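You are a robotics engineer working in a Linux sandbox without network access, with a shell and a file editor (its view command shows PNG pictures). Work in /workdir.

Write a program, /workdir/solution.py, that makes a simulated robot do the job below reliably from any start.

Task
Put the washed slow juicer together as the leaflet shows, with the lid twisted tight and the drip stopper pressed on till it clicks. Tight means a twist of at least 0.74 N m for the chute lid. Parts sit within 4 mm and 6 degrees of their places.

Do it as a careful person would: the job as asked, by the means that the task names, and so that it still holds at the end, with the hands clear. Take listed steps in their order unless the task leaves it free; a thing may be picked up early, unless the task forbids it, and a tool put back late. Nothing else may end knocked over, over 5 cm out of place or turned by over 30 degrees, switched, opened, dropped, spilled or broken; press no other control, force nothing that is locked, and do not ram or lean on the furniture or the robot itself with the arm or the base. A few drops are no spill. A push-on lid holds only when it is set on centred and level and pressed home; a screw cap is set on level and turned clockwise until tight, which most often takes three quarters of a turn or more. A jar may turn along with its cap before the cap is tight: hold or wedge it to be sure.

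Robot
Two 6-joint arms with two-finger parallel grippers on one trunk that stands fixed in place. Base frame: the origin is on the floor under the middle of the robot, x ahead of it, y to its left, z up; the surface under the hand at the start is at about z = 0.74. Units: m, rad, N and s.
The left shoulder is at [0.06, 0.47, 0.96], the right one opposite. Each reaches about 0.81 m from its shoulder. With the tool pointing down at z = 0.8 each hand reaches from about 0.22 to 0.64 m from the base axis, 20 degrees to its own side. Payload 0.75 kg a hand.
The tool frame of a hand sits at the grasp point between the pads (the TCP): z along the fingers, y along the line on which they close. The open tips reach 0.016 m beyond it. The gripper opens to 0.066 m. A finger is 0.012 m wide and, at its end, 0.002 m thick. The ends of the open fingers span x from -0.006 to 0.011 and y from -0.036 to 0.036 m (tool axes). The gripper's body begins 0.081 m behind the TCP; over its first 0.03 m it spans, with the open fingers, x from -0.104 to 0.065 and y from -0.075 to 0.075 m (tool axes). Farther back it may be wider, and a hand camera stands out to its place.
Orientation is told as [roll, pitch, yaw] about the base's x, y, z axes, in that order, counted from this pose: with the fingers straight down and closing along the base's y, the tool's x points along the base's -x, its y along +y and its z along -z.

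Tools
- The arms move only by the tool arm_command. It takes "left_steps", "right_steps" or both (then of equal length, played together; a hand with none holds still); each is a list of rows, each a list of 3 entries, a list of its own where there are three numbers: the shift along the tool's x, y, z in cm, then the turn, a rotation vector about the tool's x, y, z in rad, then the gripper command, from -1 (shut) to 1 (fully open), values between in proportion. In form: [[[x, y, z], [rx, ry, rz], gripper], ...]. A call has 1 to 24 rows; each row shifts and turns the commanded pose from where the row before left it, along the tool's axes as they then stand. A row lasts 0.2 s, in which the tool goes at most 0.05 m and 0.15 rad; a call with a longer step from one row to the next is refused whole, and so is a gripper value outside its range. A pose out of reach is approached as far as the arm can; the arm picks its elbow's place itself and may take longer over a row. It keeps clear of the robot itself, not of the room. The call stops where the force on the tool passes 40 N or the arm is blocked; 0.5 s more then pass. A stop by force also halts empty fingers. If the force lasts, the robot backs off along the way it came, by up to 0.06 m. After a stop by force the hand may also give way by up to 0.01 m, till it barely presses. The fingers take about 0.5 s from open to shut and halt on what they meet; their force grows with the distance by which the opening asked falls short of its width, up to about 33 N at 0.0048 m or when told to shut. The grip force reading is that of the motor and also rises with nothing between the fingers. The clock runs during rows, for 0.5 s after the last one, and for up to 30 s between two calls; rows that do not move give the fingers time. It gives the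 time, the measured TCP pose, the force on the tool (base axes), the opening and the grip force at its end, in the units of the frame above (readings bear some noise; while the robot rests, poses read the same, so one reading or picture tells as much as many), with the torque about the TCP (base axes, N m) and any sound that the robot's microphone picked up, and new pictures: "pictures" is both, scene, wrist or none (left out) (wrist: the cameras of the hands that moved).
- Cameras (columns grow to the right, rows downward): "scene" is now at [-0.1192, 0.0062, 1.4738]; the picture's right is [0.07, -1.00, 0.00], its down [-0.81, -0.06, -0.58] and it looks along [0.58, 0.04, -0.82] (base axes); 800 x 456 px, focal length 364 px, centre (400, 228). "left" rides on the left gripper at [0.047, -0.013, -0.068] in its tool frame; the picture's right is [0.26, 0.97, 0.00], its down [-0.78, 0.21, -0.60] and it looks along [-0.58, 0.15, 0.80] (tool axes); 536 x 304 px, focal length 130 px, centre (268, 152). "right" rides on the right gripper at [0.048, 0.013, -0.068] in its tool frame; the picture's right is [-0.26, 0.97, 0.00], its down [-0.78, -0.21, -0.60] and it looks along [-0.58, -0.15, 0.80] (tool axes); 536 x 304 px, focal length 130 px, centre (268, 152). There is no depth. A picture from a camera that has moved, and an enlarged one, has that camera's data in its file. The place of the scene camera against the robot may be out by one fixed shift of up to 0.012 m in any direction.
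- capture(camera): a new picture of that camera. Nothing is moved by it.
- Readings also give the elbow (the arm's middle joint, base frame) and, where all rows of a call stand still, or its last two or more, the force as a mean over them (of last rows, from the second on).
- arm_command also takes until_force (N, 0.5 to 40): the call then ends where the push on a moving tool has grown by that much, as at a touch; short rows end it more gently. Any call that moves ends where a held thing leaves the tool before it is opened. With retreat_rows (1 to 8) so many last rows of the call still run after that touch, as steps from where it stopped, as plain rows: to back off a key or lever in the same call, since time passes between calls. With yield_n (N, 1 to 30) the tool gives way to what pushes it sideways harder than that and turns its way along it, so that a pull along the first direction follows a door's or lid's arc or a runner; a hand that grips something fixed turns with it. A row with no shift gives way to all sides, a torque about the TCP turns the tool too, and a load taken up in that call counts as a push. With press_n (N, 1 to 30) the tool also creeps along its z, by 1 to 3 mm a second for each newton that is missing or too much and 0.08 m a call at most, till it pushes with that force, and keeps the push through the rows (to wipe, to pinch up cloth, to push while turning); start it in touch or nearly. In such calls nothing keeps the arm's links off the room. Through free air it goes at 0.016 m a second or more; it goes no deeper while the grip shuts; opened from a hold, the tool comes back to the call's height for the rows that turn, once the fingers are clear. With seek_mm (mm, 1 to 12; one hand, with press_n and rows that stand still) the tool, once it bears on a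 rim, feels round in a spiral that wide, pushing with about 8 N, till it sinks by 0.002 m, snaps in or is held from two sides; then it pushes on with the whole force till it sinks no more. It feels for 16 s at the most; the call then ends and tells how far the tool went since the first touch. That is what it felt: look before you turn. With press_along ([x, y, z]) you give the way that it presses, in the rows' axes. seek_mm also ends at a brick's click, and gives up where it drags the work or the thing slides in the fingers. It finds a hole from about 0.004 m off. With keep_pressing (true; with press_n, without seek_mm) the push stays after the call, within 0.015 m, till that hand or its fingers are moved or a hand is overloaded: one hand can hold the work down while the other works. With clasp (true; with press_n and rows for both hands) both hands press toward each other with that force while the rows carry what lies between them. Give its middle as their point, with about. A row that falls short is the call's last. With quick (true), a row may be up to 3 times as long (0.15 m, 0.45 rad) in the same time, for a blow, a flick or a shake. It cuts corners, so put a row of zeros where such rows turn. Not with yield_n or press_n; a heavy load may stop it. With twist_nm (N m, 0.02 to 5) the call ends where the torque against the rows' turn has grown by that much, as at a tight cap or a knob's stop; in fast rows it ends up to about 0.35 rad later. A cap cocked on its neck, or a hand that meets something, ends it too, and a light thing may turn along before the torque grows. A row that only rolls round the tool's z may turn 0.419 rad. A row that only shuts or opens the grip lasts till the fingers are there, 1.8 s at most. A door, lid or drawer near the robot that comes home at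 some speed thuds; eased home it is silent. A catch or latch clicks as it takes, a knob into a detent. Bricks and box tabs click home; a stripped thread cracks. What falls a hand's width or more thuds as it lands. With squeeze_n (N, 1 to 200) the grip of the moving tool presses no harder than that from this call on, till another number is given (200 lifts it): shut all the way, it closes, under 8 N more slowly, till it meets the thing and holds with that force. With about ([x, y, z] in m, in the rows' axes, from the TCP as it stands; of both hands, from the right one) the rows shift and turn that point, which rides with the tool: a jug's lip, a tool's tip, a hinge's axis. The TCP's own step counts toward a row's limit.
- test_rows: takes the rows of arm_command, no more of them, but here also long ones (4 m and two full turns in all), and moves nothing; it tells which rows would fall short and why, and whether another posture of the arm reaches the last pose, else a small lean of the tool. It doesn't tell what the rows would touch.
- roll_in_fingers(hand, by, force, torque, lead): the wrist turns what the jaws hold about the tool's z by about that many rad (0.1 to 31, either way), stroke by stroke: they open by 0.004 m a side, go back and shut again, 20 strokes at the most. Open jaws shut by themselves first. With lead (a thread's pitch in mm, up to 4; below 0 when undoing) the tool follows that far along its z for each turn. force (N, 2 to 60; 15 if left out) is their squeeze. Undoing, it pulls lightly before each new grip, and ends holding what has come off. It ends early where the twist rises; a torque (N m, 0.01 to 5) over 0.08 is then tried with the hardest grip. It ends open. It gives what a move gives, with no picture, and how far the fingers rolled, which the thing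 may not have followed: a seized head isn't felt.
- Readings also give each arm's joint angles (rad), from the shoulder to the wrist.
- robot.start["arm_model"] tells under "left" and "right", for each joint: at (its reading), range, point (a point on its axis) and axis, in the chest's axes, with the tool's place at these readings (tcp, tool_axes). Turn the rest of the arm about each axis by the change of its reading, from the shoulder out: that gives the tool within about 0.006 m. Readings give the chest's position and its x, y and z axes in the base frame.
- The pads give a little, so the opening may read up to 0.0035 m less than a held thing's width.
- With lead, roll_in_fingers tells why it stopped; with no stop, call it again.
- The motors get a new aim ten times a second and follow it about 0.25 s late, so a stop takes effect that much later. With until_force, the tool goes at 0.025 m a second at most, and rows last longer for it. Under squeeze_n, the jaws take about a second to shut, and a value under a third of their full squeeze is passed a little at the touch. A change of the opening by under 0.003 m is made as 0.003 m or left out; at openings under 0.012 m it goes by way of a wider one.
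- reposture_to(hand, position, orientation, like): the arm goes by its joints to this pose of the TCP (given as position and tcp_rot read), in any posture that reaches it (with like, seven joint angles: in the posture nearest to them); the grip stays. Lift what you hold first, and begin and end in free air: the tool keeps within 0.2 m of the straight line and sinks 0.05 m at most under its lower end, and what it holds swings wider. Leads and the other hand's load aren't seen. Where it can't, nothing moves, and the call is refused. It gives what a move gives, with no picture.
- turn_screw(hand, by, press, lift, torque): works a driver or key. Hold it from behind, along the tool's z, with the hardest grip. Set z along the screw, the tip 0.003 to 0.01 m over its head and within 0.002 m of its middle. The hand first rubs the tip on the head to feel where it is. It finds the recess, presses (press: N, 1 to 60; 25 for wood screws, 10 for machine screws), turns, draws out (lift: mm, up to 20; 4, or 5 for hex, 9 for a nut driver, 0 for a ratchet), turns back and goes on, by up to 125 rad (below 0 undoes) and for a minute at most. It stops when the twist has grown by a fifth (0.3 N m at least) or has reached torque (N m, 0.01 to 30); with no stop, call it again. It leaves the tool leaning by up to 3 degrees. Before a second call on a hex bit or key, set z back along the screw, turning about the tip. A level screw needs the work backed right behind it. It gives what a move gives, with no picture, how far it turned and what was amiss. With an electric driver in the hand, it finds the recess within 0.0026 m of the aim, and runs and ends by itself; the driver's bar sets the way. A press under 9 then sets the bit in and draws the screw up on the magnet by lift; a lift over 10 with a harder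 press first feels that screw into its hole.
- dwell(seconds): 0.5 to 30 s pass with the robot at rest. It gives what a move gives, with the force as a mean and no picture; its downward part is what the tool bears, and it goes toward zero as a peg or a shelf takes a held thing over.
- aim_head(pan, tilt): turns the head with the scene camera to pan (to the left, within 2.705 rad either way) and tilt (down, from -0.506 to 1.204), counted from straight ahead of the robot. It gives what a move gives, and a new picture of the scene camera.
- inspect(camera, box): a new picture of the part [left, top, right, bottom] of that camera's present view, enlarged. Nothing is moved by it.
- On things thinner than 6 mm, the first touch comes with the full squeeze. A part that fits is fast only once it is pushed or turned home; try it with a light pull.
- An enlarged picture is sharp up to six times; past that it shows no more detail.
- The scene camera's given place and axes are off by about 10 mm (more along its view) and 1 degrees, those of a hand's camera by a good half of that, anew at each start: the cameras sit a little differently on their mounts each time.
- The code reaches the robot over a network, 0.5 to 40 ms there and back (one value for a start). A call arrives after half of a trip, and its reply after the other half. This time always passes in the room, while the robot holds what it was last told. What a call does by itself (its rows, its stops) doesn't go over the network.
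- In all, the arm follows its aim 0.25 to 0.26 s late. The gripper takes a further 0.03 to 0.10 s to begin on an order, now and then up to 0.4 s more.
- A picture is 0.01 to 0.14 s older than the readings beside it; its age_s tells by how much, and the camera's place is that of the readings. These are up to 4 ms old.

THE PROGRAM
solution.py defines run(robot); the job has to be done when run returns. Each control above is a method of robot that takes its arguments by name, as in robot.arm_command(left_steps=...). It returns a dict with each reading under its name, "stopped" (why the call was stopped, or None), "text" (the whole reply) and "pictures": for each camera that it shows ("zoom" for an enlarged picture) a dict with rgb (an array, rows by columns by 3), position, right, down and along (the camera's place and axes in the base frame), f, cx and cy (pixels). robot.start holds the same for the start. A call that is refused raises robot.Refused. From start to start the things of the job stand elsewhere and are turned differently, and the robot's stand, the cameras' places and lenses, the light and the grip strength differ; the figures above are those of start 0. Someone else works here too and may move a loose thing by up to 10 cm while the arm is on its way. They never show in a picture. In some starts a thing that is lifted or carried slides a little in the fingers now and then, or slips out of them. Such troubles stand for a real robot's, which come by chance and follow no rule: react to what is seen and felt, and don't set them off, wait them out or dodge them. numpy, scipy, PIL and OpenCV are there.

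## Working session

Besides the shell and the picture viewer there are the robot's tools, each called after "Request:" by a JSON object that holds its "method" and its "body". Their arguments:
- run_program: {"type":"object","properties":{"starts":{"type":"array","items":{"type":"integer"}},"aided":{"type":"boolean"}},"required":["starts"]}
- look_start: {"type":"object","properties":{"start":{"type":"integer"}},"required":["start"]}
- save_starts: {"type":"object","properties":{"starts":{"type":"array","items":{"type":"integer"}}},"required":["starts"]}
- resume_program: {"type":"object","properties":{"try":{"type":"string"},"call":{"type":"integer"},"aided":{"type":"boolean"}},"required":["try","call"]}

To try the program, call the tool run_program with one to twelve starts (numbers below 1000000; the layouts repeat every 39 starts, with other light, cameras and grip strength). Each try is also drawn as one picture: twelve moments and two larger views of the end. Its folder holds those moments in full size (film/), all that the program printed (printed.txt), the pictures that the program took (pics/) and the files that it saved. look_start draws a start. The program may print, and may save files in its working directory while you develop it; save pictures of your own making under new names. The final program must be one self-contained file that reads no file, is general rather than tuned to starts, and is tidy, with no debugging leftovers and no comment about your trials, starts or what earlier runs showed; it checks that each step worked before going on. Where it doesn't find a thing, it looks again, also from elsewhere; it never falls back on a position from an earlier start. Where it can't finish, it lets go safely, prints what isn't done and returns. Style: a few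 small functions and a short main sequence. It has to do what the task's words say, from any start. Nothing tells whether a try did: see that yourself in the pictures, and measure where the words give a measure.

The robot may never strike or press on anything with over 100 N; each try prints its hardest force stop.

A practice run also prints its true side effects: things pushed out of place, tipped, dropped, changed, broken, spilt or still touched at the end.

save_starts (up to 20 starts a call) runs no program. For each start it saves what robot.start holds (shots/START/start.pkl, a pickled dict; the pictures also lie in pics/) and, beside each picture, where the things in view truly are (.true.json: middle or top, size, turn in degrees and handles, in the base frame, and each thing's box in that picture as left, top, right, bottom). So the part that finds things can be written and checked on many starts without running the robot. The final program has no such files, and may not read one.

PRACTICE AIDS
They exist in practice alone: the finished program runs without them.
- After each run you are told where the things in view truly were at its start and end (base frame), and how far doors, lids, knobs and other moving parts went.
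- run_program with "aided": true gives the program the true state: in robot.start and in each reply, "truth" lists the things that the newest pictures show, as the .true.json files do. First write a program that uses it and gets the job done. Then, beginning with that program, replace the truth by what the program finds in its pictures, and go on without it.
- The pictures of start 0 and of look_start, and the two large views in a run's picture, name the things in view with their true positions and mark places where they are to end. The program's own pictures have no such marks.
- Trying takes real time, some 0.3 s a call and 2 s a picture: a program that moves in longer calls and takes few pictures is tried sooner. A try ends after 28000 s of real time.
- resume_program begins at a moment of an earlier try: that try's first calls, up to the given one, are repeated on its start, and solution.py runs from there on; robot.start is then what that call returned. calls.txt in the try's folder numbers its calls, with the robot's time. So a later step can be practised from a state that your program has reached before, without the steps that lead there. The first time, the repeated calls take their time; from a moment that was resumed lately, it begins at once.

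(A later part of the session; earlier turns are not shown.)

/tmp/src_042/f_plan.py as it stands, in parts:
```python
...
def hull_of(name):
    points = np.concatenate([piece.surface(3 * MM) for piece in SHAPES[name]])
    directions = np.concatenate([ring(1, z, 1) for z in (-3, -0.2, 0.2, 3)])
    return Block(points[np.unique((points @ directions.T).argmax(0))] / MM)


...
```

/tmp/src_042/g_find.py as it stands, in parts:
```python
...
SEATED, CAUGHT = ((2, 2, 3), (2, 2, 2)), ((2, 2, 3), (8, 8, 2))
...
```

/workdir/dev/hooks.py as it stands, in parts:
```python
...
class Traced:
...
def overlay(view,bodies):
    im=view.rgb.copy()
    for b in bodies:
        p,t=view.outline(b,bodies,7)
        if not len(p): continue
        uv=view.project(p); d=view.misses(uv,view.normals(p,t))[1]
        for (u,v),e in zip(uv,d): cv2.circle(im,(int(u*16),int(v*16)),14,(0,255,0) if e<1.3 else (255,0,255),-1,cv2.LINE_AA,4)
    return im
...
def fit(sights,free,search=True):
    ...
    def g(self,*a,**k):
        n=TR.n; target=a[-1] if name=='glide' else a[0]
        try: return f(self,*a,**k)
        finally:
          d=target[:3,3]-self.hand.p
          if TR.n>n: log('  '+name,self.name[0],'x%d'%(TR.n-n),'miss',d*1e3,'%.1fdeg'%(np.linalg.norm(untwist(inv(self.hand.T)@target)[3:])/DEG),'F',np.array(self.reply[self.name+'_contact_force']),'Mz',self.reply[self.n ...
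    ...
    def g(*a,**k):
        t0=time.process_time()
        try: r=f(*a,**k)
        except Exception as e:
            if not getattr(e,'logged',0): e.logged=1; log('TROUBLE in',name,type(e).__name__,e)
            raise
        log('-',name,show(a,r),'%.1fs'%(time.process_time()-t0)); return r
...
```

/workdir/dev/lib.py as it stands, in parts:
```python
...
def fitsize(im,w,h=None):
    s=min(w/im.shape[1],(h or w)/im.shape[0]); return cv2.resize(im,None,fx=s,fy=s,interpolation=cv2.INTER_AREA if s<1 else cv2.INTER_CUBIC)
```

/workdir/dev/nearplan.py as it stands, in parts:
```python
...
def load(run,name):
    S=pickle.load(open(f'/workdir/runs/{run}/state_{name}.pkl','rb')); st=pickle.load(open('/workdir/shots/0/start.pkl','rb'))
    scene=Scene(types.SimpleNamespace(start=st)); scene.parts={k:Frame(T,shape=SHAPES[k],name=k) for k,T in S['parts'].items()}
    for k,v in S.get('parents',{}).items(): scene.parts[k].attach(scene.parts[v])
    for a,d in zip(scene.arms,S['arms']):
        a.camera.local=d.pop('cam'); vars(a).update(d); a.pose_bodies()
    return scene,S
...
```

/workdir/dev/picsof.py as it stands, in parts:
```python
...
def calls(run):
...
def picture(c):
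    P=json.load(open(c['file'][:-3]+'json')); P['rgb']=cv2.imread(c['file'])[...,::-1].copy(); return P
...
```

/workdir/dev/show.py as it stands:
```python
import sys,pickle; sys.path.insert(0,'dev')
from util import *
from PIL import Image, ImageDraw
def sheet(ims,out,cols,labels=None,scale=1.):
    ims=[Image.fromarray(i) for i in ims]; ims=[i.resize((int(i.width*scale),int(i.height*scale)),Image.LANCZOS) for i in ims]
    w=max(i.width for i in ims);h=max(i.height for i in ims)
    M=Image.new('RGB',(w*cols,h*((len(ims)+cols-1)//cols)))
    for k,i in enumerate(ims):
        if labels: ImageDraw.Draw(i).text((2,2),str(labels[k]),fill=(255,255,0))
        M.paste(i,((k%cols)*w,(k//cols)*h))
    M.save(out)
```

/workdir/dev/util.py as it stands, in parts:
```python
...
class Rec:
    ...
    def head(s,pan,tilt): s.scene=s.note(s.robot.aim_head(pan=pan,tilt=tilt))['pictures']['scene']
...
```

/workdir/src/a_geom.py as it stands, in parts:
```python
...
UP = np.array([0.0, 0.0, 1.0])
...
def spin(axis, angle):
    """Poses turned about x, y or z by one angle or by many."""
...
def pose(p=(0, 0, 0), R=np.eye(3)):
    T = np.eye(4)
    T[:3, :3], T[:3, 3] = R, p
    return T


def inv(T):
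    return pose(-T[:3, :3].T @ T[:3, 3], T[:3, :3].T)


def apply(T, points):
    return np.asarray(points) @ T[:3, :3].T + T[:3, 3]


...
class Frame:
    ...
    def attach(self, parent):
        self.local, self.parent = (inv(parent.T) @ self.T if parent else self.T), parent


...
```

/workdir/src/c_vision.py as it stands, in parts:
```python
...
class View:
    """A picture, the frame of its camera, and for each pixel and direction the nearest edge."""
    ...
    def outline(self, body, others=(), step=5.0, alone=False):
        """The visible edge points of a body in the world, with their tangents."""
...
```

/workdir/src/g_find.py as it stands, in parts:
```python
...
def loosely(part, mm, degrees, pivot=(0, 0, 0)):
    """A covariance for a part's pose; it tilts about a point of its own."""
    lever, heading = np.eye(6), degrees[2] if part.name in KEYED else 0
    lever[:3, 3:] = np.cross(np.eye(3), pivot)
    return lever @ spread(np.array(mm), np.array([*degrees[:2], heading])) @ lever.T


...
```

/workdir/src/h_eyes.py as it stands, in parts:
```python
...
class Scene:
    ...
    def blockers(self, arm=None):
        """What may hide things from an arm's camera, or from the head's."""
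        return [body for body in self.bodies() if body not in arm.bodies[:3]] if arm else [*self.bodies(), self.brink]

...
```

```bash
cd /workdir; cat dev/picsof.py dev/main_log.py dev/hooks.py; cat dev/upside.py | head -60; ls runs | tail -40; cat src/c_vision.py
```

```text
from lib import *
import json,re
def calls(run):
    "call number -> (kind, args text, readings dict, picture dict)"
    out={};cur=None
    for l in open(f'/workdir/runs/{run}/raw.txt'):
        m=re.match(r'(\d+) (\w+) (\{.*)',l)
        if m: cur=out[int(m.group(1))]=dict(kind=m.group(2),args=m.group(3)); continue
        m=re.match(r' ?([\w ]+): (\[.*\]|[-\d.]+)$',l.strip())
        if m and cur is not None: cur[m.group(1)]=json.loads(m.group(2))
    files=sorted(glob.glob(f'/workdir/runs/{run}/pics/*_zoom.png'),key=lambda f:int(os.path.basename(f).split('_')[0]))
    ins=[n for n in out if out[n]['kind']=='inspect']
    assert len(files)==len(ins),(len(files),len(ins))
    for n,f in zip(ins,files): out[n]['file']=f
    return out
def picture(c):
    P=json.load(open(c['file'][:-3]+'json')); P['rgb']=cv2.imread(c['file'])[...,::-1].copy(); return P
def reading(C,n,hand):
    while hand+'_position' not in C[n]: n-=1
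    r=C[n]; return pose(r[hand+'_position'],Rotation.from_euler('xyz',r[hand+'_tcp_rot']).as_matrix())@DOWN, r[hand+'_grip_width'], r[hand+'_grip_force']
class Squashed:
    def __init__(self, piece, factors): self.piece, self.factors, self.surface = piece, np.array(factors), piece.surface
    def edges(self, eye, spacing):
        points, tangents = self.piece.edges(eye / self.factors, spacing)
        return [p * self.factors for p in points], [unit(t * self.factors) for t in tangents]
    def hides(self, eye, points): return self.piece.hides(eye / self.factors, points / self.factors)
_run,_fit_part,_survey,_cal,_Scene=run,fit_part,survey,Scene.calibrate_head,Scene
def fit_part(scene,name):
    if TODO and name not in TODO or name in SKIP: return
    save_state(scene,name); _fit_part(scene,name); log('DONE',name,misfit(scene.parts[name],scene.seat(name)),'| true',tr(name))
def cal(scene):
    global QUIET
    log('found',list(scene.parts)); h=scene.head.local; _cal(scene); QUIET=False; log('head',untwist(inv(h)@scene.head.local)/([MM]*3+[DEG]*3))
    for p in scene.parts.values(): log(est(p),'| true',tr(p.name))
Scene.calibrate_head=cal
SKIP=[]
def run(robot):
    global TR,QUIET,Scene,survey
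    TR=robot=Traced(robot); QUIET=not RESUME
    try:
        if RESUME:
            path=find_state(robot,RESUME); scene=load_state(robot,path); Scene=lambda r:scene; survey=lambda s:None
            SKIP.extend(list(PLACES)[:list(PLACES).index(RESUME)])
        _run(robot)
        if robot.start.get('truth'): robot.inspect(camera='scene',box=[250,80,560,257]); log('END',' | '.join(n+' '+str(tr(n)) for n in SHAPES))
        log('cpu %.0f'%time.process_time())
    except Exception:
        log(traceback.format_exc()); print(traceback.format_exc()[-600:])
# ---------------------------------------------------------------- development only
import os, pickle, sys, time, traceback
np.set_printoptions(precision=1, suppress=True, linewidth=200)
NAMES={'juicer motor base':'base','juice beaker':'beaker','pulp pot':'pot','froth sieve':'sieve','juicer drum':'drum','shaft seal':'seal','wiper cage':'cage','strainer basket':'basket','juicer auger':'auger','fruit hopper':'hopper','fruit pusher':'pusher','drip stopper':'stopper','chute lid':'lid'}
OFF=dict(drum=(-.002,.0112,0),base=(0,.024,0))
class Traced:
    def __init__(s,robot):
        s.robot=robot; s.start=robot.start; s.Refused=robot.Refused; s.n=0; s.truth={}; s.t=0; s.cost=collections.Counter(); s.cnt=collections.Counter(); s.note(robot.start); s.f=open('log.txt','w'); s.raw=open('raw.txt','w')
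    def note(s,r):
        s.t=r.get('time',s.t)
        for t in r.get('truth',[]):
            if t['name'] in NAMES: s.truth[NAMES[t['name']]]=t
    def __getattr__(s,k):
        def call(**a):
            t0=time.time(); r=getattr(s.robot,k)(**a); s.cost[k+a.get('camera','')]+=time.time()-t0; s.cnt[k+a.get('camera','')]+=1; s.n+=1; s.note(r); s.last=r
            print(s.n,k,{x:(y if 'steps' not in x else len(y)) for x,y in a.items()},'\n',r['text'],file=s.raw,flush=True)
            extra=[l for l in r['text'].split('\n') if l and not l.startswith(('time','left','right','chest','head pan','stops so far'))]
            if k!='inspect' and extra: log('   !',k,' | '.join(extra)[:300])
            return r
        return call
def log(*a): print('%d %.0fs'%(TR.n,TR.t),*a,file=TR.f,flush=True)
def tr(name):
    t=TR.truth.get(name); return t and '%.0f %.0f z%.0f..%.0f t%s y%.0f'%(*np.array(t['centre'][:2])*1e3,*(np.array(t['foot_top_z'])-.74)*1e3,t['tilt'],t['yaw'])
def est(p):
    return '%s %.1f %.1f z%.1f t%.1f y%.0f'%(p.name,*apply(p.T,np.r_[0,0,hull_of(p.name).middle[2]]-OFF.get(p.name,(0,0,0)))[:2]*1e3,(p.p[2]-.74)*1e3,lean_of(p.T)/DEG,yaw_of(p.T)/DEG)
def overlay(view,bodies):
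    im=view.rgb.copy()
    for b in bodies:
        p,t=view.outline(b,bodies,7)
        if not len(p): continue
        uv=view.project(p); d=view.misses(uv,view.normals(p,t))[1]
        for (u,v),e in zip(uv,d): cv2.circle(im,(int(u*16),int(v*16)),14,(0,255,0) if e<1.3 else (255,0,255),-1,cv2.LINE_AA,4)
    return im
_fit=fit
def fit(sights,free,search=True):
    before={f:f.local for f in free}; t0=time.process_time(); shares,met,doubt=_fit(sights,free,search)
    if len(sights)<=3 and not QUIET and sights[0][0].size[0]<1000 and search:
        log('  fit %.2f'%met,' '.join('%s:%.2f'%(b.name[:4] or 'f',v) for b,v in shares.items()),'|',' '.join('%s %s'%(f.name or 'hand',untwist(inv(before[f])@f.local)/([MM]*3+[DEG]*3)) for f in free),'%.1fs'%(time.process_time()-t0))
        if len(sights)==2: log('     per view',[['%s %d %.2f'%(f.name,len(d),np.mean(d<1.3)) for d in [v.meets(f)[0]] if len(d)] for v,b in sights for f in free if f.name])
        ims=[overlay(v,b) for v,b in sights]; H=max(i.shape[0] for i in ims)
        im=np.hstack([cv2.resize(i,(i.shape[1]*H//i.shape[0],H)) for i in ims]); cv2.imwrite('fit%03d.jpg'%TR.n,im[...,::-1],[1,85])
        for f in free:
            if f.name and TR.truth: log('     ',est(f),'| true',tr(f.name))
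    return shares,met,doubt
QUIET=False
def _wrap(name):
    f=getattr(Arm,name)
    def g(self,*a,**k):
        n=TR.n; target=a[-1] if name=='glide' else a[0]
        try: return f(self,*a,**k)
        finally:
          d=target[:3,3]-self.hand.p
          if TR.n>n: log('  '+name,self.name[0],'x%d'%(TR.n-n),'miss',d*1e3,'%.1fdeg'%(np.linalg.norm(untwist(inv(self.hand.T)@target)[3:])/DEG),'F',np.array(self.reply[self.name+'_contact_force']),'Mz',self.reply[self.name+'_moment'][2],'w%.1f'%(self.width*1e3))
    setattr(Arm,name,g)
_wrap('glide'); _wrap('trim')
_plan=plan_move
def plan_move(rooms,name,*a):
    t0=time.process_time(); p=_plan(rooms,name,*a)
    log('PLAN',name,p and '%s lean %.0f flip %d pinch %d cost %.1f drop %.0f'%(p.arm.name,180-lean_of(p.hold.pose)/DEG,p.hold.pose[2,0]>0,p.hold.grip.radius>0,p.cost,p.drop),'%.1fs'%(time.process_time()-t0)); return p
def save_state(scene,tag):
    S=dict(n=TR.n,head=scene.head.local,lens={k:dict(v,rgb=np.broadcast_to(np.uint8(0),v['rgb'].shape[:2]+(0,))) for k,v in scene.lenses.items()},truth=TR.truth,parts={k:p.T for k,p in scene.parts.items()},parents={k:p.parent.name for k,p in scene.parts.items() if p.parent},
      arms=[{k:getattr(a,k) for k in('error','doubt','lead','opening','q')}|dict(cam=a.camera.local) for a in scene.arms])
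def load_state(robot,path):
    S=pickle.load(open(path,'rb')); robot.start=dict(robot.start,pictures=S['lens']); scene=Scene(robot); scene.head.local=S['head']; TR.truth={**S['truth'],**TR.truth}
    scene.parts={k:Frame(T,shape=SHAPES[k],name=k) for k,T in S['parts'].items()}
    for k,v in S.get('parents',{}).items(): scene.parts[k].attach(scene.parts[v])
    for a,d in zip(scene.arms,S['arms']):
        a.camera.local=d.pop('cam'); vars(a).update(d); a.pose_bodies()
    TR.n=S['n']; return scene
def true_pose(n):
    t=TR.truth[n]; return pose(np.r_[t['centre'][:2],.74])@spin(Z,t['yaw']*DEG)@pose(OFF.get(n,(0,0,0)))
def find_state(robot,tag=None):
    import glob
    q=np.r_[[Arm(types_ns(robot),n,k).q for n,k in(('left',1),('right',-1))]]
    best=min((np.abs(np.array([a['q'] for a in pickle.load(open(f,'rb'))['arms']])-q).max()-1e-9*int(f.split('/')[3][:3]),f) for f in glob.glob('/workdir/runs/*/state_%s.pkl'%(tag or '*')))
    log('state',best); return best[1]
def types_ns(robot):
    import types,pickle
    st=dict(robot.start); st['pictures']=pickle.load(open('/workdir/shots/0/start.pkl','rb'))['pictures']; return types.SimpleNamespace(start=st)

def _trace(owner,name,show=lambda a,r:''):
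    f=globals()[name] if owner is None else getattr(owner,name)
    def g(*a,**k):
        t0=time.process_time()
        try: r=f(*a,**k)
        except Exception as e:
            if not getattr(e,'logged',0): e.logged=1; log('TROUBLE in',name,type(e).__name__,e)
            raise
        log('-',name,show(a,r),'%.1fs'%(time.process_time()-t0)); return r
    globals().__setitem__(name,g) if owner is None else setattr(owner,name,g)
_trace(None,'trace',lambda a,r:'%s %s | true %s'%(a[1],['%.2f '%likeness(a[0],p,2)+est(p) for p in r],tr(a[1])))
_trace(Scene,'choose',lambda a,r:est(r))
_trace(Scene,'confirm',lambda a,r:'%s %s'%(r,est(a[1])))
_trace(Scene,'find',lambda a,r:'%s %s | true %s'%(a[2],r and est(r),tr(a[2])))
_mount=Scene.calibrate_mount
def _m(self,arm,views):
    global QUIET
    QUIET=True; g=arm.camera.local; _mount(self,arm,views); cv2.imwrite('mount_%s.jpg'%arm.name,np.hstack([overlay(v,arm.fingers) for v in views])[...,::-1]); QUIET=False; log('mount',arm.name,untwist(inv(g)@arm.camera.local)/([MM]*3+[DEG]*3))
Scene.calibrate_mount=_m
_trace(Scene,'lose',lambda a,r:a[1].name)
_trace(None,'plan_touch',lambda a,r:'%s lean %.0f cost %.1f'%(r.arm.name,180-lean_of(r.hold.pose)/DEG,r.cost))
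_trace(None,'line_up',lambda a,r:'%s %s misfit %s'%(a[1].arm.held.name,a[3:],misfit(a[1].arm.held,a[2])))
_trace(None,'grasp',lambda a,r:'w%.1f g%s'%(a[0].width*1e3,a[0].reply[a[0].name+'_grip_force']))
_trace(None,'take_stock',lambda a,r:'%s misfit %s | true %s | base %s true %s'%(a[1],misfit(a[0].parts[a[1]],a[0].seat(a[1])),tr(a[1]),est(a[0].parts['base']),tr('base')))
_trace(None,'turn_lid',lambda a,r:str(r))
for _n in 'pick_up set_down put_aside press_stopper tamp_seal twist_lid look_around clear_hands plan_part'.split(): _trace(None,_n)
def _travel(self,arm,target,f=Scene.travel):
    f(self,arm,target); log('  travel',arm.name[0],'miss %.0f'%(arm.miss(target)*1e3))
Scene.travel=_travel
def _bear(self,q,n,f=Arm.bear_down):
    f(self,q,n); log('  bear',n,'F',np.array(self.reply[self.name+'_contact_force']),'M',self.reply[self.name+'_moment'],'dz %.1f'%(1e3*(self.hand.p[2]-self.links(q)[2][2,3])))
Arm.bear_down=_bear
from nearplan import *
for name in sys.argv[1:]:
    scene,S=load('044_start61',name if name in('pot','beaker','sieve','drum','stopper','seal') else 'seal'); part=scene.parts[name]
    rest=[T for T in fallen(name) if lean_of(T)>3]
    if not rest: continue
    out=[]
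    for x,y in ((.5,.11),(.3,.17),(.33,-.28)):
        part.local=shifted(rest[0],(x,y,TABLE)); out.append(tell(scene,part))
    print(name,out,flush=True)
032_start132
033_start120
034_start118
034_start119
034_start121
034_start122
034_start124
034_start126
034_start130
034_start131
034_start133
034_start135
035_start126
036_start135
037_start126
038_start135
039_start126
040_start135
041_start20
041_start21
041_start22
041_start23
041_start24
041_start25
041_start26
041_start27
041_start28
041_start29
042_start25
042_start29
044_start59
044_start60
044_start61
044_start62
044_start63
044_start64
044_start65
044_start66
044_start67
044_start68
# ---------------------------------------------------------------- fitting shapes to pictures

BINS = 12  # edge directions told apart
TRUST = 0.5  # weight of one edge point, since neighbours err together


class View:
    """A picture, the frame of its camera, and for each pixel and direction the nearest edge."""

    def __init__(self, picture, camera, blockers=(), columns=(0, None)):
        self.rgb, self.f = picture["rgb"][:, slice(*columns)].copy(), picture["f"]
        self.centre = np.array([picture["cx"] - columns[0], picture["cy"]]) - 0.5
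        self.size = np.array(self.rgb.shape[1::-1])
        self.camera, self.blockers = camera, list(blockers)
        self.find_edges()

    def find_edges(self, within=True):
        image = cv2.GaussianBlur(self.rgb.astype(np.float32), (0, 0), 0.9)
        gx, gy = (cv2.Scharr(image, -1, k, 1 - k, scale=1 / 32) for k in (1, 0))
        xx, yy, xy = (gx * gx).sum(2), (gy * gy).sum(2), (gx * gy).sum(2)
        strength = np.sqrt(np.hypot(xx - yy, 2 * xy) / 3)
        angle = np.arctan2(2 * xy, xx - yy) / 2
        v, u = np.indices(strength.shape, np.float32)
        c, s = np.cos(angle), np.sin(angle)
        ahead, behind = (cv2.remap(strength, u + k * c, v + k * s, cv2.INTER_LINEAR) for k in (1, -1))
        aside = np.minimum(*(cv2.remap(strength, u + k * c, v + k * s, cv2.INTER_LINEAR) for k in (3, -3)))
        gain = 11 / np.sqrt(image.mean(2) + 12)
        crisp = gain * (strength - aside) / max(1.0, 1.8 * np.percentile((gain * strength)[::3, ::3], 40))
        edge = (strength >= ahead) & (strength > behind) & (crisp > 1) & within
        edge[:2], edge[-2:], edge[:, :2], edge[:, -2:] = False, False, False, False
        offset = (ahead - behind) / (2 * (2 * strength - ahead - behind) + 1e-6)
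        self.nearest, self.first = np.zeros((BINS,) + edge.shape, np.uint16), np.zeros(BINS, int)
        found, count = [np.array([[-1e4, -1e4, 0]], np.float32)], 0
        for k in range(BINS):
            mine = edge & (np.abs(wrap(2 * (angle - k * np.pi / BINS))) < 2 * 16 * DEG)
            if mine.any():
                self.nearest[k], self.first[k] = cv2.distanceTransformWithLabels(
                    (~mine).astype(np.uint8), cv2.DIST_L2, 5, labelType=cv2.DIST_LABEL_PIXEL)[1], count
                found.append(np.c_[u[mine] + offset[mine] * c[mine], v[mine] + offset[mine] * s[mine],
                                   np.clip(crisp[mine] / 2.5, 0, 1)])
                count += mine.sum()
        self.found = np.concatenate(found).astype(np.float32)

    def since(self, earlier, blockers):
        """This view with only those edges that lie where it differs from an earlier one."""
        now, then = (cv2.GaussianBlur(view.rgb.astype(np.float32), (0, 0), 2) for view in (self, earlier))
        changed = np.abs(now - then).max(2) > 7 + 0.06 * then.max(2)
        news = copy.copy(self)
        news.blockers = blockers
        news.find_edges(cv2.dilate(changed.astype(np.uint8), np.ones((5, 5))) > 0)
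        return news

    def project(self, points):
        x = apply(inv(self.camera.T), points)
        return self.f * x[..., :2] / np.maximum(x[..., 2:], 1e-3) + self.centre

    def inside(self, uv, margin=3):
        return ((uv > margin) & (uv < self.size - 1 - margin)).all(-1)

    def misses(self, uv, normal):
        """For model points: the way to the nearest like edge along the normal, its distance and strength."""
        k = np.rint(np.arctan2(normal[..., 1], normal[..., 0]) * BINS / np.pi).astype(int) % BINS
        pixel = np.clip(np.rint(uv), 0, self.size - 1).astype(int)
        hit = self.found[self.first[k] + self.nearest[k, pixel[..., 1], pixel[..., 0]]]
        du, dv = hit[..., 0] - uv[..., 0], hit[..., 1] - uv[..., 1]
        across = du * normal[..., 0] + dv * normal[..., 1]
        along = np.maximum(np.abs(dv * normal[..., 0] - du * normal[..., 1]) - 1.5, 0)
        return across, np.hypot(across, along), hit[..., 2]

    def outline(self, body, others=(), step=5.0, alone=False):
        """The visible edge points of a body in the world, with their tangents."""
        T, eye = body.T, self.camera.p
        spacing = step * max(np.linalg.norm(eye - T[:3, 3]), 0.08) / self.f
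        pieces = [piece.edges(apply(inv(T), eye), spacing) for piece in body.shape]
        points, tangents = (np.concatenate([np.zeros((0, 3))] + [p for piece in pieces for p in piece[k]])
                            for k in (0, 1))
        points, tangents = apply(T, points), tangents @ T[:3, :3].T
        keep = self.inside(self.project(points)) & ((points - eye) @ self.camera.T[:3, 2] > 0.02)
        points, tangents = points[keep], tangents[keep]
        for other in [body] if alone else dict.fromkeys([body, *others, *self.blockers]):
            back = inv(other.T)
            for piece in other.shape:
                keep = ~piece.hides(apply(back, eye), apply(back, points))
                points, tangents = points[keep], tangents[keep]
        return points, tangents

    def normals(self, points, tangents):
        t = unit(self.project(points + 1e-4 * tangents) - self.project(points))
        return np.stack([t[..., 1], -t[..., 0]], -1)

    def meets(self, body, **options):
        """For each visible edge point of a body: the distance to the nearest like edge, and its strength."""
        points, tangents = self.outline(body, **options)
        return self.misses(self.project(points), self.normals(points, tangents))[1:]


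class Contour:
    """The edge points of some bodies in one view, and how they move with the free frames."""

    def __init__(self, view, bodies, free):
        uv, normal, motion, self.owner = [], [], [], []
        camera = view.camera.T
        for body in bodies:
            points, tangents = view.outline(body, bodies)
            x = apply(inv(camera), points)
            lens = np.zeros((len(x), 2, 3))
            lens[:, 0, 0] = lens[:, 1, 1] = 1
            lens[:, :, 2] = -x[:, :2] / x[:, 2:]
            lens = lens @ camera[:3, :3].T * (view.f / x[:, 2])[:, None, None]
            columns = []
            for frame in free:
                sign = (frame in body.chain()) - (frame in view.camera.chain())
                axes = sign * frame.T[:3, :3]
                swing = np.cross(axes.T[None], (points - frame.p)[:, None]).transpose(0, 2, 1)
                columns += [lens @ axes, lens @ swing]
            uv.append(view.project(points)), normal.append(view.normals(points, tangents))
            motion.append(np.concatenate(columns, 2))
            self.owner += [body] * len(points)
        self.view, self.uv, self.normal, self.motion = view, *map(np.concatenate, (uv, normal, motion))

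    def misses(self, changes, every=1):
        motion = self.motion[::every]
        moved = (changes @ motion.reshape(-1, motion.shape[2]).T).reshape(len(changes), -1, 2)
        return self.view.misses(self.uv[::every] + moved, self.normal[::every])


def agreement(distance, strength, scale):
    return strength / (1 + (distance / scale) ** 2) ** 2


def scatter(contours, covariance, every):
    """Starting points for a fit: no change, and the best of many random ones, drawn ever closer round the best."""
    root, best = np.linalg.cholesky(covariance).T, [np.zeros((1, len(covariance)))]
    for width in (1, 0.6, 0.4, 0.25):
        steps = RANDOM.normal(size=(1000, len(root))) @ root * RANDOM.uniform(0.3, 1.4, (1000, 1))
        tries = np.resize(best[-1], steps.shape) + width * steps
        score = np.concatenate([sum(agreement(*c.misses(some, every)[1:], 8).sum(1) for c in contours)
                                for some in np.split(tries, 4)])
        best.append(tries[np.argsort(-score)[:30]])
    return np.r_[best[0], best[1][:15], best[-1][:15]]


def descend(contours, changes, prior, offset, scales):
    """Robust Gauss-Newton steps from many starting points at once. Returns the best end and its information."""
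    rows = np.concatenate([np.einsum("ni,nik->nk", c.normal, c.motion) for c in contours])
    for scale in scales:
        across, distance, strength = (np.concatenate(v, 1) for v in zip(*(c.misses(changes) for c in contours)))
        weight = agreement(distance, strength, scale)
        weighted = rows.T[None] * (TRUST * weight / scale ** 2)[:, None]
        information = weighted @ rows + prior
        pull = (weighted @ across[..., None])[..., 0] - (changes + offset) @ prior
        changes = changes + np.linalg.solve(information, pull[..., None])[..., 0]
    score = weight.sum(1) - 1.5 * (((changes + offset) @ prior) * (changes + offset)).sum(1)
    return changes[score.argmax()], information[score.argmax()]


def fit(sights, free, search=True):
    """Move the free frames (frame: covariance along its axes) until the bodies match the pictures.
    sights lists (view, bodies). Returns the share of each body's edges that was found, that of all edges, and the
    covariance left."""
    covariance = block_diag(*free.values())
    prior = np.linalg.inv(covariance)
    before = poses_of(free)
    for scales in ([8, 6, 4, 4, 3, 2, 2, 1.5], [3, 2, 2, 1.5, 1.5], [1.5, 1.2, 1.2])[0 if search else 1:]:
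        contours = [c for c in (Contour(view, bodies, free) for view, bodies in sights if bodies) if len(c.uv)]
        count = sum(len(c.uv) for c in contours)
        if count < 12:
            return collections.defaultdict(float), 0, covariance
        offset = np.concatenate([untwist(inv(before[frame]) @ frame.local) for frame in free])
        changes = scatter(contours, covariance, 1 + count // 250) if scales[0] > 3 else np.zeros((1, len(prior)))
        best, information = descend(contours, changes, prior, offset, scales)
        for frame, change in zip(free, best.reshape(-1, 6)):
            frame.local = frame.local @ twist(change)
    found = collections.defaultdict(list)
    for c in contours:
        for body, near in zip(c.owner, c.misses(best[None])[1][0] < 1.3):
            found[body].append(near)
    shares = {body: sum(near) / max(len(near), 20) for body, near in found.items()}
    return collections.defaultdict(float, shares), sum(map(sum, found.values())) / count, np.linalg.inv(information)


def camera_pose(picture):
    u, _, v = np.linalg.svd(np.c_[picture["right"], picture["down"], picture["along"]])
    return pose(picture["position"], u @ v)
```

```bash
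cd /workdir; export OMP_NUM_THREADS=1 OPENBLAS_NUM_THREADS=1; cat dev/lib.py | head -30; cat dev/nearplan.py; grep -n "stopper" runs/044_start61/log.txt | tail -12 | cut -c1-200; grep -n " pot" runs/044_start66/log.txt | tail -22 | cut -c1-220
```

```text
import sys,pickle,glob,os,time; sys.path.insert(0,'/workdir/dev')
from show import sheet
import util
for _f in sorted(glob.glob('/workdir/src/*.py')): exec(compile(open(_f).read(),_f,'exec'))
np.set_printoptions(precision=2,suppress=True,linewidth=170)
def camT(P):
    R=np.c_[P['right'],P['down'],P['along']]; u,_,v=np.linalg.svd(R); return pose(P['position'],u@v)
def overlay(view,bodies,k=1,crop=True,pad=25,step=5):
    im=cv2.resize(view.rgb,None,fx=k,fy=k,interpolation=cv2.INTER_CUBIC); U=[]
    for b in bodies:
        p,t=view.outline(b,bodies,step)
        if not len(p): continue
        uv=view.project(p); d=view.misses(uv,view.normals(p,t))[1]; U.append(uv)
        for (u,v),e in zip(uv,d): cv2.circle(im,(int(((u+.5)*k-.5)*16),int(((v+.5)*k-.5)*16)),10,(0,255,0) if e<1.3 else (255,0,255),-1,cv2.LINE_AA,4)
    if crop and U:
        U=np.concatenate(U)*k; a=np.maximum(U.min(0)-pad,0).astype(int); b=(U.max(0)+pad).astype(int); im=im[a[1]:b[1],a[0]:b[0]]
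    return np.ascontiguousarray(im)
def fitsize(im,w,h=None):
    s=min(w/im.shape[1],(h or w)/im.shape[0]); return cv2.resize(im,None,fx=s,fy=s,interpolation=cv2.INTER_AREA if s<1 else cv2.INTER_CUBIC)
from lib import *
import types
def load(run,name):
    S=pickle.load(open(f'/workdir/runs/{run}/state_{name}.pkl','rb')); st=pickle.load(open('/workdir/shots/0/start.pkl','rb'))
    scene=Scene(types.SimpleNamespace(start=st)); scene.parts={k:Frame(T,shape=SHAPES[k],name=k) for k,T in S['parts'].items()}
    for k,v in S.get('parents',{}).items(): scene.parts[k].attach(scene.parts[v])
    for a,d in zip(scene.arms,S['arms']):
        a.camera.local=d.pop('cam'); vars(a).update(d); a.pose_bodies()
    return scene,S
def tell(scene,part):
    t0=time.process_time(); keep={p:p.local for p in scene.parts.values()}; r=''
    try:
        for _ in range(4):
            o,p,seat,place=plan_part(scene,part); r+='%s>%s-%s%.0ff%d '%(o.name[:4],'seat' if place is not ON_TABLE else 'table',p.arm.name[0],180-lean_of(p.hold.pose)/DEG,p.hold.pose[2,0]>0)
            o.local=seat
            if place is not ON_TABLE: break
    except Trouble: r+='NONE'
    for p,l in keep.items(): p.local=l
    return '%s(%.0fs)'%(r,time.process_time()-t0)
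if __name__=='__main__':
  name=sys.argv[1]
  for run in ('023_start50',):
    scene,S=load(run,name); off=apply(scene.parts['basket'].T,(0,0,0))[:2]-S['truth']['basket']['centre'][:2]
    part=scene.parts.setdefault(name,Frame(shape=SHAPES[name],name=name)); print(run,off*1e3)
    for y in (.231,.144):
        out=[]
        for x in (.195,.205,.225):
            part.local=pose(np.r_[np.array([x,y])+off,TABLE]); out.append(tell(scene,part))
        print(y,out,flush=True)
1041:685 998s - find stopper None | true 539 20 z143..170 t90 y-99 0.3s
1042:685 998s - find stopper None | true 539 20 z143..170 t90 y-99 3.0s
1049:690 1010s - find stopper None | true 539 20 z143..170 t90 y-99 0.2s
1050:690 1010s - find stopper None | true 539 20 z143..170 t90 y-99 3.0s
1055:695 1021s - find stopper None | true 539 20 z143..170 t90 y-99 0.4s
1056:695 1021s - find stopper None | true 539 20 z143..170 t90 y-99 3.2s
1061:700 1029s - find stopper None | true 539 20 z143..170 t90 y-99 0.3s
1062:700 1029s - find stopper None | true 539 20 z143..170 t90 y-99 3.4s
1064:703 1036s - find stopper None | true 539 20 z143..170 t90 y-99 6.2s
1065:703 1036s TROUBLE in look_around Trouble the stopper is not to be found
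1066:703 1036s FAIL stopper the held thing left the tool; something holds the left arm back; the stopper does not go down onto its seat; the stopper is not to be found; the stopper is not where it was
1203:740 1077s END base 574 -26 z0..182 t0 y-82 | drum 589 -26 z120..200 t0 y-81 | pot 522 -105 z12..97 t0 y-14 | beaker 502 34 z12..97 t0 y-137 | sieve 502 36 z83..109 t0 y-16 | seal 516 -48 z11..34 
270:156 217s   fit 0.80 base:0.74 pot:0.20 beak:0.85 f:0.85 f:0.85 | hand [ 0.  -0.  -0.1  0.1  0.   0. ] beaker [ 0. -0.  0. -0. -0.  0.] 0.4s
274:161 221s   fit 0.79 base:0.74 pot:0.70 beak:0.82 f:0.97 f:1.00 | hand [-0.1  0.1  0.1 -0.   0.1  0.1] beaker [ 0.4  0.1  0.2 -0.1  0.  -0. ] 0.5s
277:161 221s   fit 0.79 base:0.73 pot:0.70 beak:0.82 f:0.97 f:1.00 | hand [-0.1  0.1  0.2 -0.   0.1  0.1] beaker [ 0.4  0.1  0.1 -0.1  0.  -0. ] 0.4s
316:182 249s   fit 0.85 base:0.77 siev:0.95 pot:0.60 beak:0.80 f:1.00 f:0.65 | hand [-1.8 -0.7  2.8  0.1 -0.2  0.1] sieve [ 0.2  0.  -0.1 -0.1 -0.1 -0. ] 0.6s
321:185 251s   fit 0.87 base:0.77 siev:0.95 pot:0.60 beak:0.83 f:1.00 f:0.91 | hand [ 0.2  0.4 -1.9  0.1 -0.1  0.1] sieve [-0.1  0.1  0.   0.1  0.   0. ] 0.6s
329:191 256s   fit 0.89 base:0.79 siev:0.96 pot:0.30 beak:0.82 f:1.00 f:0.96 | hand [ 0.1 -0.2 -0.  -0.   0.   0. ] sieve [-0. -0.  0. -0.  0.  0.] 0.6s
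333:196 260s   fit 0.84 base:0.80 siev:0.95 pot:0.78 beak:0.82 f:0.27 f:0.46 | hand [-0.   0.2 -0.2  0.  -0.1 -0. ] sieve [-0.  -0.2  0.2  0.1 -0.1 -0. ] 0.6s
423:238 377s   fit 0.67 lid:0.88 push:0.81 hopp:0.82 base:0.38 siev:0.08 pot:0.05 beak:0.09 f:0.93 f:0.65 | hand [-0.6 -0.1 -1.1 -0.1 -0.1  0.3] 0.4s
425:238 377s   fit 0.67 lid:0.88 push:0.81 hopp:0.82 base:0.39 siev:0.08 pot:0.05 beak:0.06 f:0.93 f:0.65 | hand [-0.6 -0.1 -1.1 -0.1 -0.1  0.3] 0.4s
431:243 412s   fit 0.68 push:0.85 seal:1.00 bask:0.80 base:0.23 siev:0.15 pot:0.88 beak:0.24 f:1.00 f:0.70 | hand [-0.  -0.8  0.4  0.1 -0.2  0. ] 0.5s
433:243 412s   fit 0.68 push:0.85 seal:1.00 bask:0.81 base:0.23 siev:0.15 pot:0.82 beak:0.24 f:1.00 f:0.70 | hand [-0.  -0.8  0.4  0.1 -0.2  0. ] 0.5s
439:248 447s   fit 0.65 lid:0.86 push:0.80 seal:0.86 hopp:0.78 bask:0.86 base:0.53 siev:0.11 pot:0.79 beak:0.35 f:0.95 f:0.74 | hand [-0.6  0.3  0.6  0.2 -0.3  0.1] 0.4s
441:248 447s   fit 0.65 lid:0.86 push:0.80 seal:0.86 hopp:0.77 bask:0.86 base:0.53 siev:0.11 pot:0.79 beak:0.35 f:0.95 f:0.74 | hand [-0.6  0.3  0.6  0.2 -0.4  0.1] 0.4s
465:268 542s   fit 0.88 lid:0.92 push:0.88 hopp:0.92 base:0.69 pot:0.78 f:0.96 f:1.00 | hand [ 0.3 -0.   0.4 -0.2  0.1  0.3] 0.3s
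514:290 662s   fit 0.65 lid:0.94 push:0.81 hopp:0.75 base:0.41 siev:0.14 pot:0.00 beak:0.06 f:0.90 f:0.55 | hand [-0.5 -0.1 -0.6 -0.1 -0.2  0.2] 0.3s
516:290 662s   fit 0.65 lid:0.92 push:0.81 hopp:0.76 base:0.41 siev:0.10 pot:0.00 beak:0.03 f:0.90 f:0.55 | hand [-0.5 -0.1 -0.6 -0.1 -0.2  0.2] 0.3s
522:295 689s   fit 0.67 push:0.80 seal:1.00 bask:0.78 base:0.30 siev:0.10 pot:0.82 beak:0.26 f:1.00 f:0.65 | hand [-0.7 -0.3  0.6  0.  -0.2  0.1] 0.4s
524:295 689s   fit 0.68 push:0.80 seal:1.00 bask:0.79 base:0.30 siev:0.10 pot:0.82 beak:0.26 f:1.00 f:0.65 | hand [-0.7 -0.2  0.7  0.  -0.2  0.1] 0.3s
530:300 724s   fit 0.66 lid:0.79 push:0.78 seal:0.86 hopp:0.75 bask:0.88 base:0.57 siev:0.09 pot:0.74 beak:0.38 f:0.92 f:0.89 | hand [-0.5 -0.   0.5  0.3 -0.3 -0. ] 0.5s
532:300 724s   fit 0.66 lid:0.79 push:0.80 seal:0.86 hopp:0.75 bask:0.85 base:0.56 siev:0.09 pot:0.74 beak:0.38 f:0.92 f:0.89 | hand [-0.4 -0.   0.4  0.3 -0.3 -0. ] 0.6s
562:325 838s   fit 0.85 lid:0.85 push:0.88 hopp:0.89 base:0.62 pot:0.74 f:0.98 f:1.00 | hand [ 0.2  0.4  0.3 -0.4  0.1  0.1] 0.4s
680:349 864s END base 459 -101 z0..182 t0 y-86 | drum 313 -69 z-3..104 t171 y-52 | pot 400 -173 z12..97 t180 y7 | beaker 335 11 z-12..87 t103 y-102 | sieve 297 27 z-12..73 t103 y-102 | seal 260 146 z0..10 t0 y-131 | stop
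```

```bash
cd /workdir; export OMP_NUM_THREADS=1 OPENBLAS_NUM_THREADS=1; sed -n '/STATE stopper/,/STATE seal/p' runs/044_start61/log.txt | grep -v "per view\|  fit \|glide\|trim\|travel\|^[0-9]* [0-9]*s       " | head -40 | cut -c1-230;  sed -n '/STATE pot/,/STATE beaker/p' runs/044_start66/log.txt | grep -v "per view\|  fit \|glide\|trim\|travel\|^[0-9]* [0-9]*s       " | head -50 | cut -c1-230
```

```text
214 281s STATE stopper {'arm_command': '92:145s', 'aim_head': '1:2s', 'inspectscene': '83:136s', 'inspectleft': '14:17s', 'inspectright': '24:28s'} cpu 132 mem 271136
214 281s - clear_hands  0.0s
217 281s - take_stock stopper misfit [ 248.1 -146.2    0. ] | true 431 258 z0..18 t0 y-166 | base base 582.3 -37.9 z0.0 t0.0 y-82 true 574 -26 z0..182 t0 y-82 2.3s
217 281s PLAN stopper left lean 28 flip 0 pinch 0 cost 3.8 drop 0 1.0s
217 281s - plan_part  1.1s
228 298s - grasp w20.0 g6.1 0.0s
231 299s - pick_up  2.3s
232 303s    ! arm_command heard: thud
232 303s DROP stopper row 6 of 15 stopper 528.8 49.4 z196.5 t3.5 y-55
232 303s TROUBLE in set_down Stopped the held thing left the tool
233 305s - lose stopper 0.0s
236 309s TROUBLE in clear_hands Trouble something holds the left arm back
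238 311s TROUBLE in clear_hands Trouble something holds the left arm back
239 315s - clear_hands  0.2s
247 315s - trace stopper ['1.00 stopper 515.6 98.1 z0.0 t0.0 y0'] | true 506 110 z0..18 t180 y-112 0.5s
248 315s - choose stopper 515.9 98.4 z0.0 t0.0 y0 0.3s
249 315s - confirm True stopper 515.9 98.4 z0.0 t0.0 y0 0.2s
249 315s - take_stock stopper misfit [  84.8 -146.1    0. ] | true 506 110 z0..18 t180 y-112 | base base 582.3 -37.9 z0.0 t0.0 y-82 true 574 -26 z0..182 t0 y-82 4.9s
249 315s PLAN stopper left lean 28 flip 0 pinch 0 cost 3.1 drop 0 0.8s
249 315s - plan_part  0.8s
258 334s - grasp w20.4 g5.9 0.0s
261 336s - pick_up  6.2s
264 340s - line_up stopper (28, 0, 4) misfit [ 1.5 26.   0.3] 2.7s
267 344s - line_up stopper (11.5, 0, 1) misfit [ 0.7 11.8  0.2] 2.7s
285 361s - line_up stopper (11.5, 0, 1) misfit [ 0.3 11.7  0.8] 5.4s
312 386s - line_up stopper (11.5, 0, 1) misfit [ 0.8 11.1  0.6] 8.0s
327 400s - line_up stopper (11.5, 0, 1) misfit [ 0.7 11.1  0.6] 2.4s
347 419s - line_up stopper (11.5, 0, 1) misfit [ 0.2 11.3  0.1] 5.6s
360 434s TROUBLE in set_down Trouble the stopper does not go down onto its seat
371 448s - put_aside  3.6s
372 452s - clear_hands  3.8s
375 452s - take_stock stopper misfit [ 265.6 -144.1    0.5] | true 293 171 z0..18 t180 y-53 | base base 582.3 -37.9 z0.0 t0.0 y-82 true 574 -26 z0..182 t0 y-82 2.2s
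375 452s PLAN stopper left lean 28 flip 0 pinch 0 cost 3.8 drop 0 1.3s
375 452s - plan_part  1.3s
386 468s - grasp w20.0 g6.2 0.0s
389 469s - pick_up  2.3s
392 473s - line_up stopper (28, 0, 4) misfit [ 1.2 22.4  0.5] 2.6s
401 482s - line_up stopper (11.5, 0, 1) misfit [0.7 9.8 0.7] 5.1s
432 511s - line_up stopper (11.5, 0, 1) misfit [ 0.3 10.9  0.7] 11.1s
453 532s - line_up stopper (11.5, 0, 1) misfit [ 0.8 10.3  0.8] 5.6s
33 49s STATE pot {'arm_command': '6:11s', 'aim_head': '1:3s', 'inspectscene': '20:38s', 'inspectleft': '3:5s', 'inspectright': '3:4s'} cpu 31 mem 221168
33 49s - clear_hands  0.0s
36 49s - find stopper None | true 221 285 z0..18 t0 y-124 0.4s
36 49s - find auger auger 760.3 633.4 z-0.0 t0.0 y0 | true 408 -560 z0..76 t0 y-87 0.6s
37 49s - confirm False auger 760.3 633.4 z-0.0 t0.0 y0 0.2s
37 49s - take_stock pot misfit [301.6 -12.2   0. ] | true 361 -472 z0..85 t0 y-87 | base base 461.7 -107.8 z0.0 t0.0 y-87 true 459 -101 z0..182 t0 y-86 2.6s
37 49s PLAN pot right lean 10 flip 0 pinch 0 cost 0.5 drop 0 0.2s
37 49s - plan_part  0.2s
48 61s - grasp w56.8 g33.1 0.0s
51 62s - pick_up  3.1s
52 65s DROP pot row 4 of 11 pot 418.9 -261.7 z36.4 t1.0 y8
52 65s TROUBLE in set_down Stopped the held thing left the tool
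53 67s - lose pot 0.0s
56 71s TROUBLE in clear_hands Trouble something holds the right arm back
58 74s TROUBLE in clear_hands Trouble something holds the right arm back
59 76s - clear_hands  0.1s
62 76s - trace pot ['0.42 pot 340.7 -388.4 z27.7 t87.0 y41', '0.38 pot 340.7 -387.7 z32.5 t93.7 y-139', '0.57 pot 325.2 -390.9 z82.5 t142.4 y1'] | true 355 -388 z-4..63 t90 y-69 13.7s
63 76s - choose pot 362.2 -401.8 z17.7 t89.3 y23 0.7s
64 76s - confirm True pot 357.8 -396.7 z25.9 t90.5 y22 0.3s
64 76s - find stopper None | true 221 285 z0..18 t0 y-124 0.4s
64 76s - find auger None | true 408 -560 z0..76 t0 y-87 0.8s
64 76s - take_stock pot misfit [245.1  13.7  90.5] | true 355 -388 z-4..63 t90 y-69 | base base 461.7 -107.8 z0.0 t0.0 y-87 true 459 -101 z0..182 t0 y-86 18.2s
64 76s PLAN pot right lean 64 flip 0 pinch 0 cost 5.6 drop 0 1.8s
64 76s - plan_part  1.9s
78 107s - grasp w55.1 g33.2 0.0s
81 109s - pick_up  4.6s
85 117s - line_up pot (24, 0, 5) misfit [ 2.4 20.6  0.6] 0.9s
88 119s - line_up pot (10, 0, 1.8) misfit [ 0.9 11.6  0.3] 0.9s
101 130s - set_down  5.1s
102 136s - clear_hands  0.2s
105 136s - find stopper None | true 221 285 z0..18 t0 y-124 0.5s
105 136s - find auger auger 760.7 633.5 z-0.0 t0.0 y-0 | true 408 -560 z0..76 t0 y-87 0.9s
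106 136s - confirm False auger 760.7 633.5 z-0.0 t0.0 y-0 0.3s
106 136s - take_stock pot misfit [1.2 0.5 0.6] | true 400 -173 z12..97 t180 y7 | base base 461.7 -107.7 z0.0 t0.0 y-87 true 459 -101 z0..182 t0 y-86 3.5s
106 136s DONE pot [1.2 0.5 0.6] | true 400 -173 z12..97 t180 y7
106 136s STATE beaker {'arm_command': '40:54s', 'aim_head': '1:3s', 'inspectscene': '46:84s', 'inspectleft': '3:5s', 'inspectright': '16:20s'} cpu 71 mem 288908
```

```bash
cd /workdir; export OMP_NUM_THREADS=1 OPENBLAS_NUM_THREADS=1; cat > dev/endstest.py <<'E'
from picsof import *
from nearplan import load
def one(run,state,n,name,T,tag,C={}):
    if run not in C: C[run]=calls(run)
    scene,S=load(run,state); scene.head.local=S['head']; part=scene.parts[name]
    if T is not None: part.attach(None); part.local=T
    P=picture(C[run][n])
    v=View(P,scene.head,scene.blockers())
    mid=pose(hull_of(name).middle[2]*UP); g=part.local; out=[]; ims=[]
    for a in (0,np.pi):
        part.local=g@mid@spin(X,a)@inv(mid)
        sh,met,_=fit([(v,[part])],{part:loosely(part,*SEATED)}); out.append('%.2f(n%d)'%(met,len(v.outline(part)[0]))); ims.append(fitsize(overlay(v,[part]),260))
    print(tag,run,n,name,out,flush=True); return ims
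def middle_pose(name,x,y,z,lean,heading):
    pass
ims=[]
ims+=one('044_start61','stopper',249,'stopper',pose((.5159,.0984,.74)),'FLIPPED')
ims+=one('044_start66','beaker',0,'pot',None,'x') if 0 else []
# survey close views
for r in range(59,69):
    run='044_start%d'%r; C=calls(run); scene,S=load(run,'pot')
    for name in TWO_ENDED:
        if name not in scene.parts: continue
        p=scene.parts[name]; best=None
        for n,c in C.items():
            if n>30 or c['kind']!='inspect' or "'scene'" not in c['args']: continue
            P=json.load(open(c['file'][:-3]+'json')); x=apply(inv(S['head']),apply(p.T,hull_of(name).middle)); uv=P['f']*x[:2]/x[2]+[P['cx'],P['cy']]
            d=np.linalg.norm(uv-[400,228])
            if P['f']>1000 and (best is None or d<best[0]): best=(d,n)
        if best and best[0]<200:
            i=one(run,'pot',best[1],name,None,'upright')
            if r<61: ims+=i
H=max(i.shape[0] for i in ims); ims=[np.pad(i,((0,H-i.shape[0]),(0,262-i.shape[1]),(0,0))) for i in ims]
ims+=[np.zeros_like(ims[0])]*(-len(ims)%6)
cv2.imwrite('/workdir/view/ends.jpg',np.vstack([np.hstack(ims[k:k+6]) for k in range(0,len(ims),6)])[...,::-1])
E
cd dev; time python3 endstest.py
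```

```text
FLIPPED 044_start61 249 stopper ['1.00(n37)', '0.80(n64)']
upright 044_start59 8 pot ['0.97(n226)', '0.99(n178)']
upright 044_start59 16 beaker ['0.79(n460)', '0.63(n508)']
upright 044_start59 6 stopper ['1.00(n41)', '0.81(n69)']
upright 044_start60 14 pot ['1.00(n253)', '0.99(n200)']
upright 044_start60 13 beaker ['0.83(n390)', '0.64(n420)']
upright 044_start60 6 stopper ['1.00(n42)', '0.80(n69)']
upright 044_start61 9 pot ['0.95(n195)', '0.95(n149)']
upright 044_start61 16 beaker ['0.81(n352)', '0.66(n370)']
upright 044_start61 6 stopper ['1.00(n37)', '0.80(n64)']
upright 044_start62 11 pot ['0.98(n245)', '0.98(n189)']
upright 044_start62 10 beaker ['0.79(n430)', '0.63(n454)']
upright 044_start62 6 stopper ['1.00(n47)', '0.79(n81)']
upright 044_start63 13 pot ['0.99(n270)', '0.99(n211)']
upright 044_start63 17 beaker ['0.81(n474)', '0.67(n510)']
upright 044_start63 6 stopper ['1.00(n43)', '0.79(n75)']
upright 044_start64 9 pot ['0.98(n233)', '0.97(n183)']
upright 044_start64 15 beaker ['0.79(n390)', '0.63(n418)']
upright 044_start64 6 stopper ['1.00(n40)', '0.78(n67)']
upright 044_start65 16 pot ['0.97(n203)', '0.96(n159)']
upright 044_start65 17 beaker ['0.81(n318)', '0.69(n339)']
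upright 044_start65 6 stopper ['0.96(n26)', '0.73(n49)']
upright 044_start66 15 pot ['0.94(n238)', '0.92(n180)']
upright 044_start66 14 beaker ['0.75(n494)', '0.62(n536)']
upright 044_start67 14 pot ['0.98(n215)', '0.98(n162)']
upright 044_start67 16 beaker ['0.80(n422)', '0.60(n454)']
upright 044_start67 6 stopper ['1.00(n40)', '0.78(n67)']
upright 044_start68 6 pot ['0.97(n189)', '0.97(n143)']
upright 044_start68 11 beaker ['0.79(n392)', '0.62(n424)']
upright 044_start68 7 stopper ['1.00(n33)', '0.79(n57)']
real	0m31.133s
user	0m30.342s
sys	0m0.424s
```

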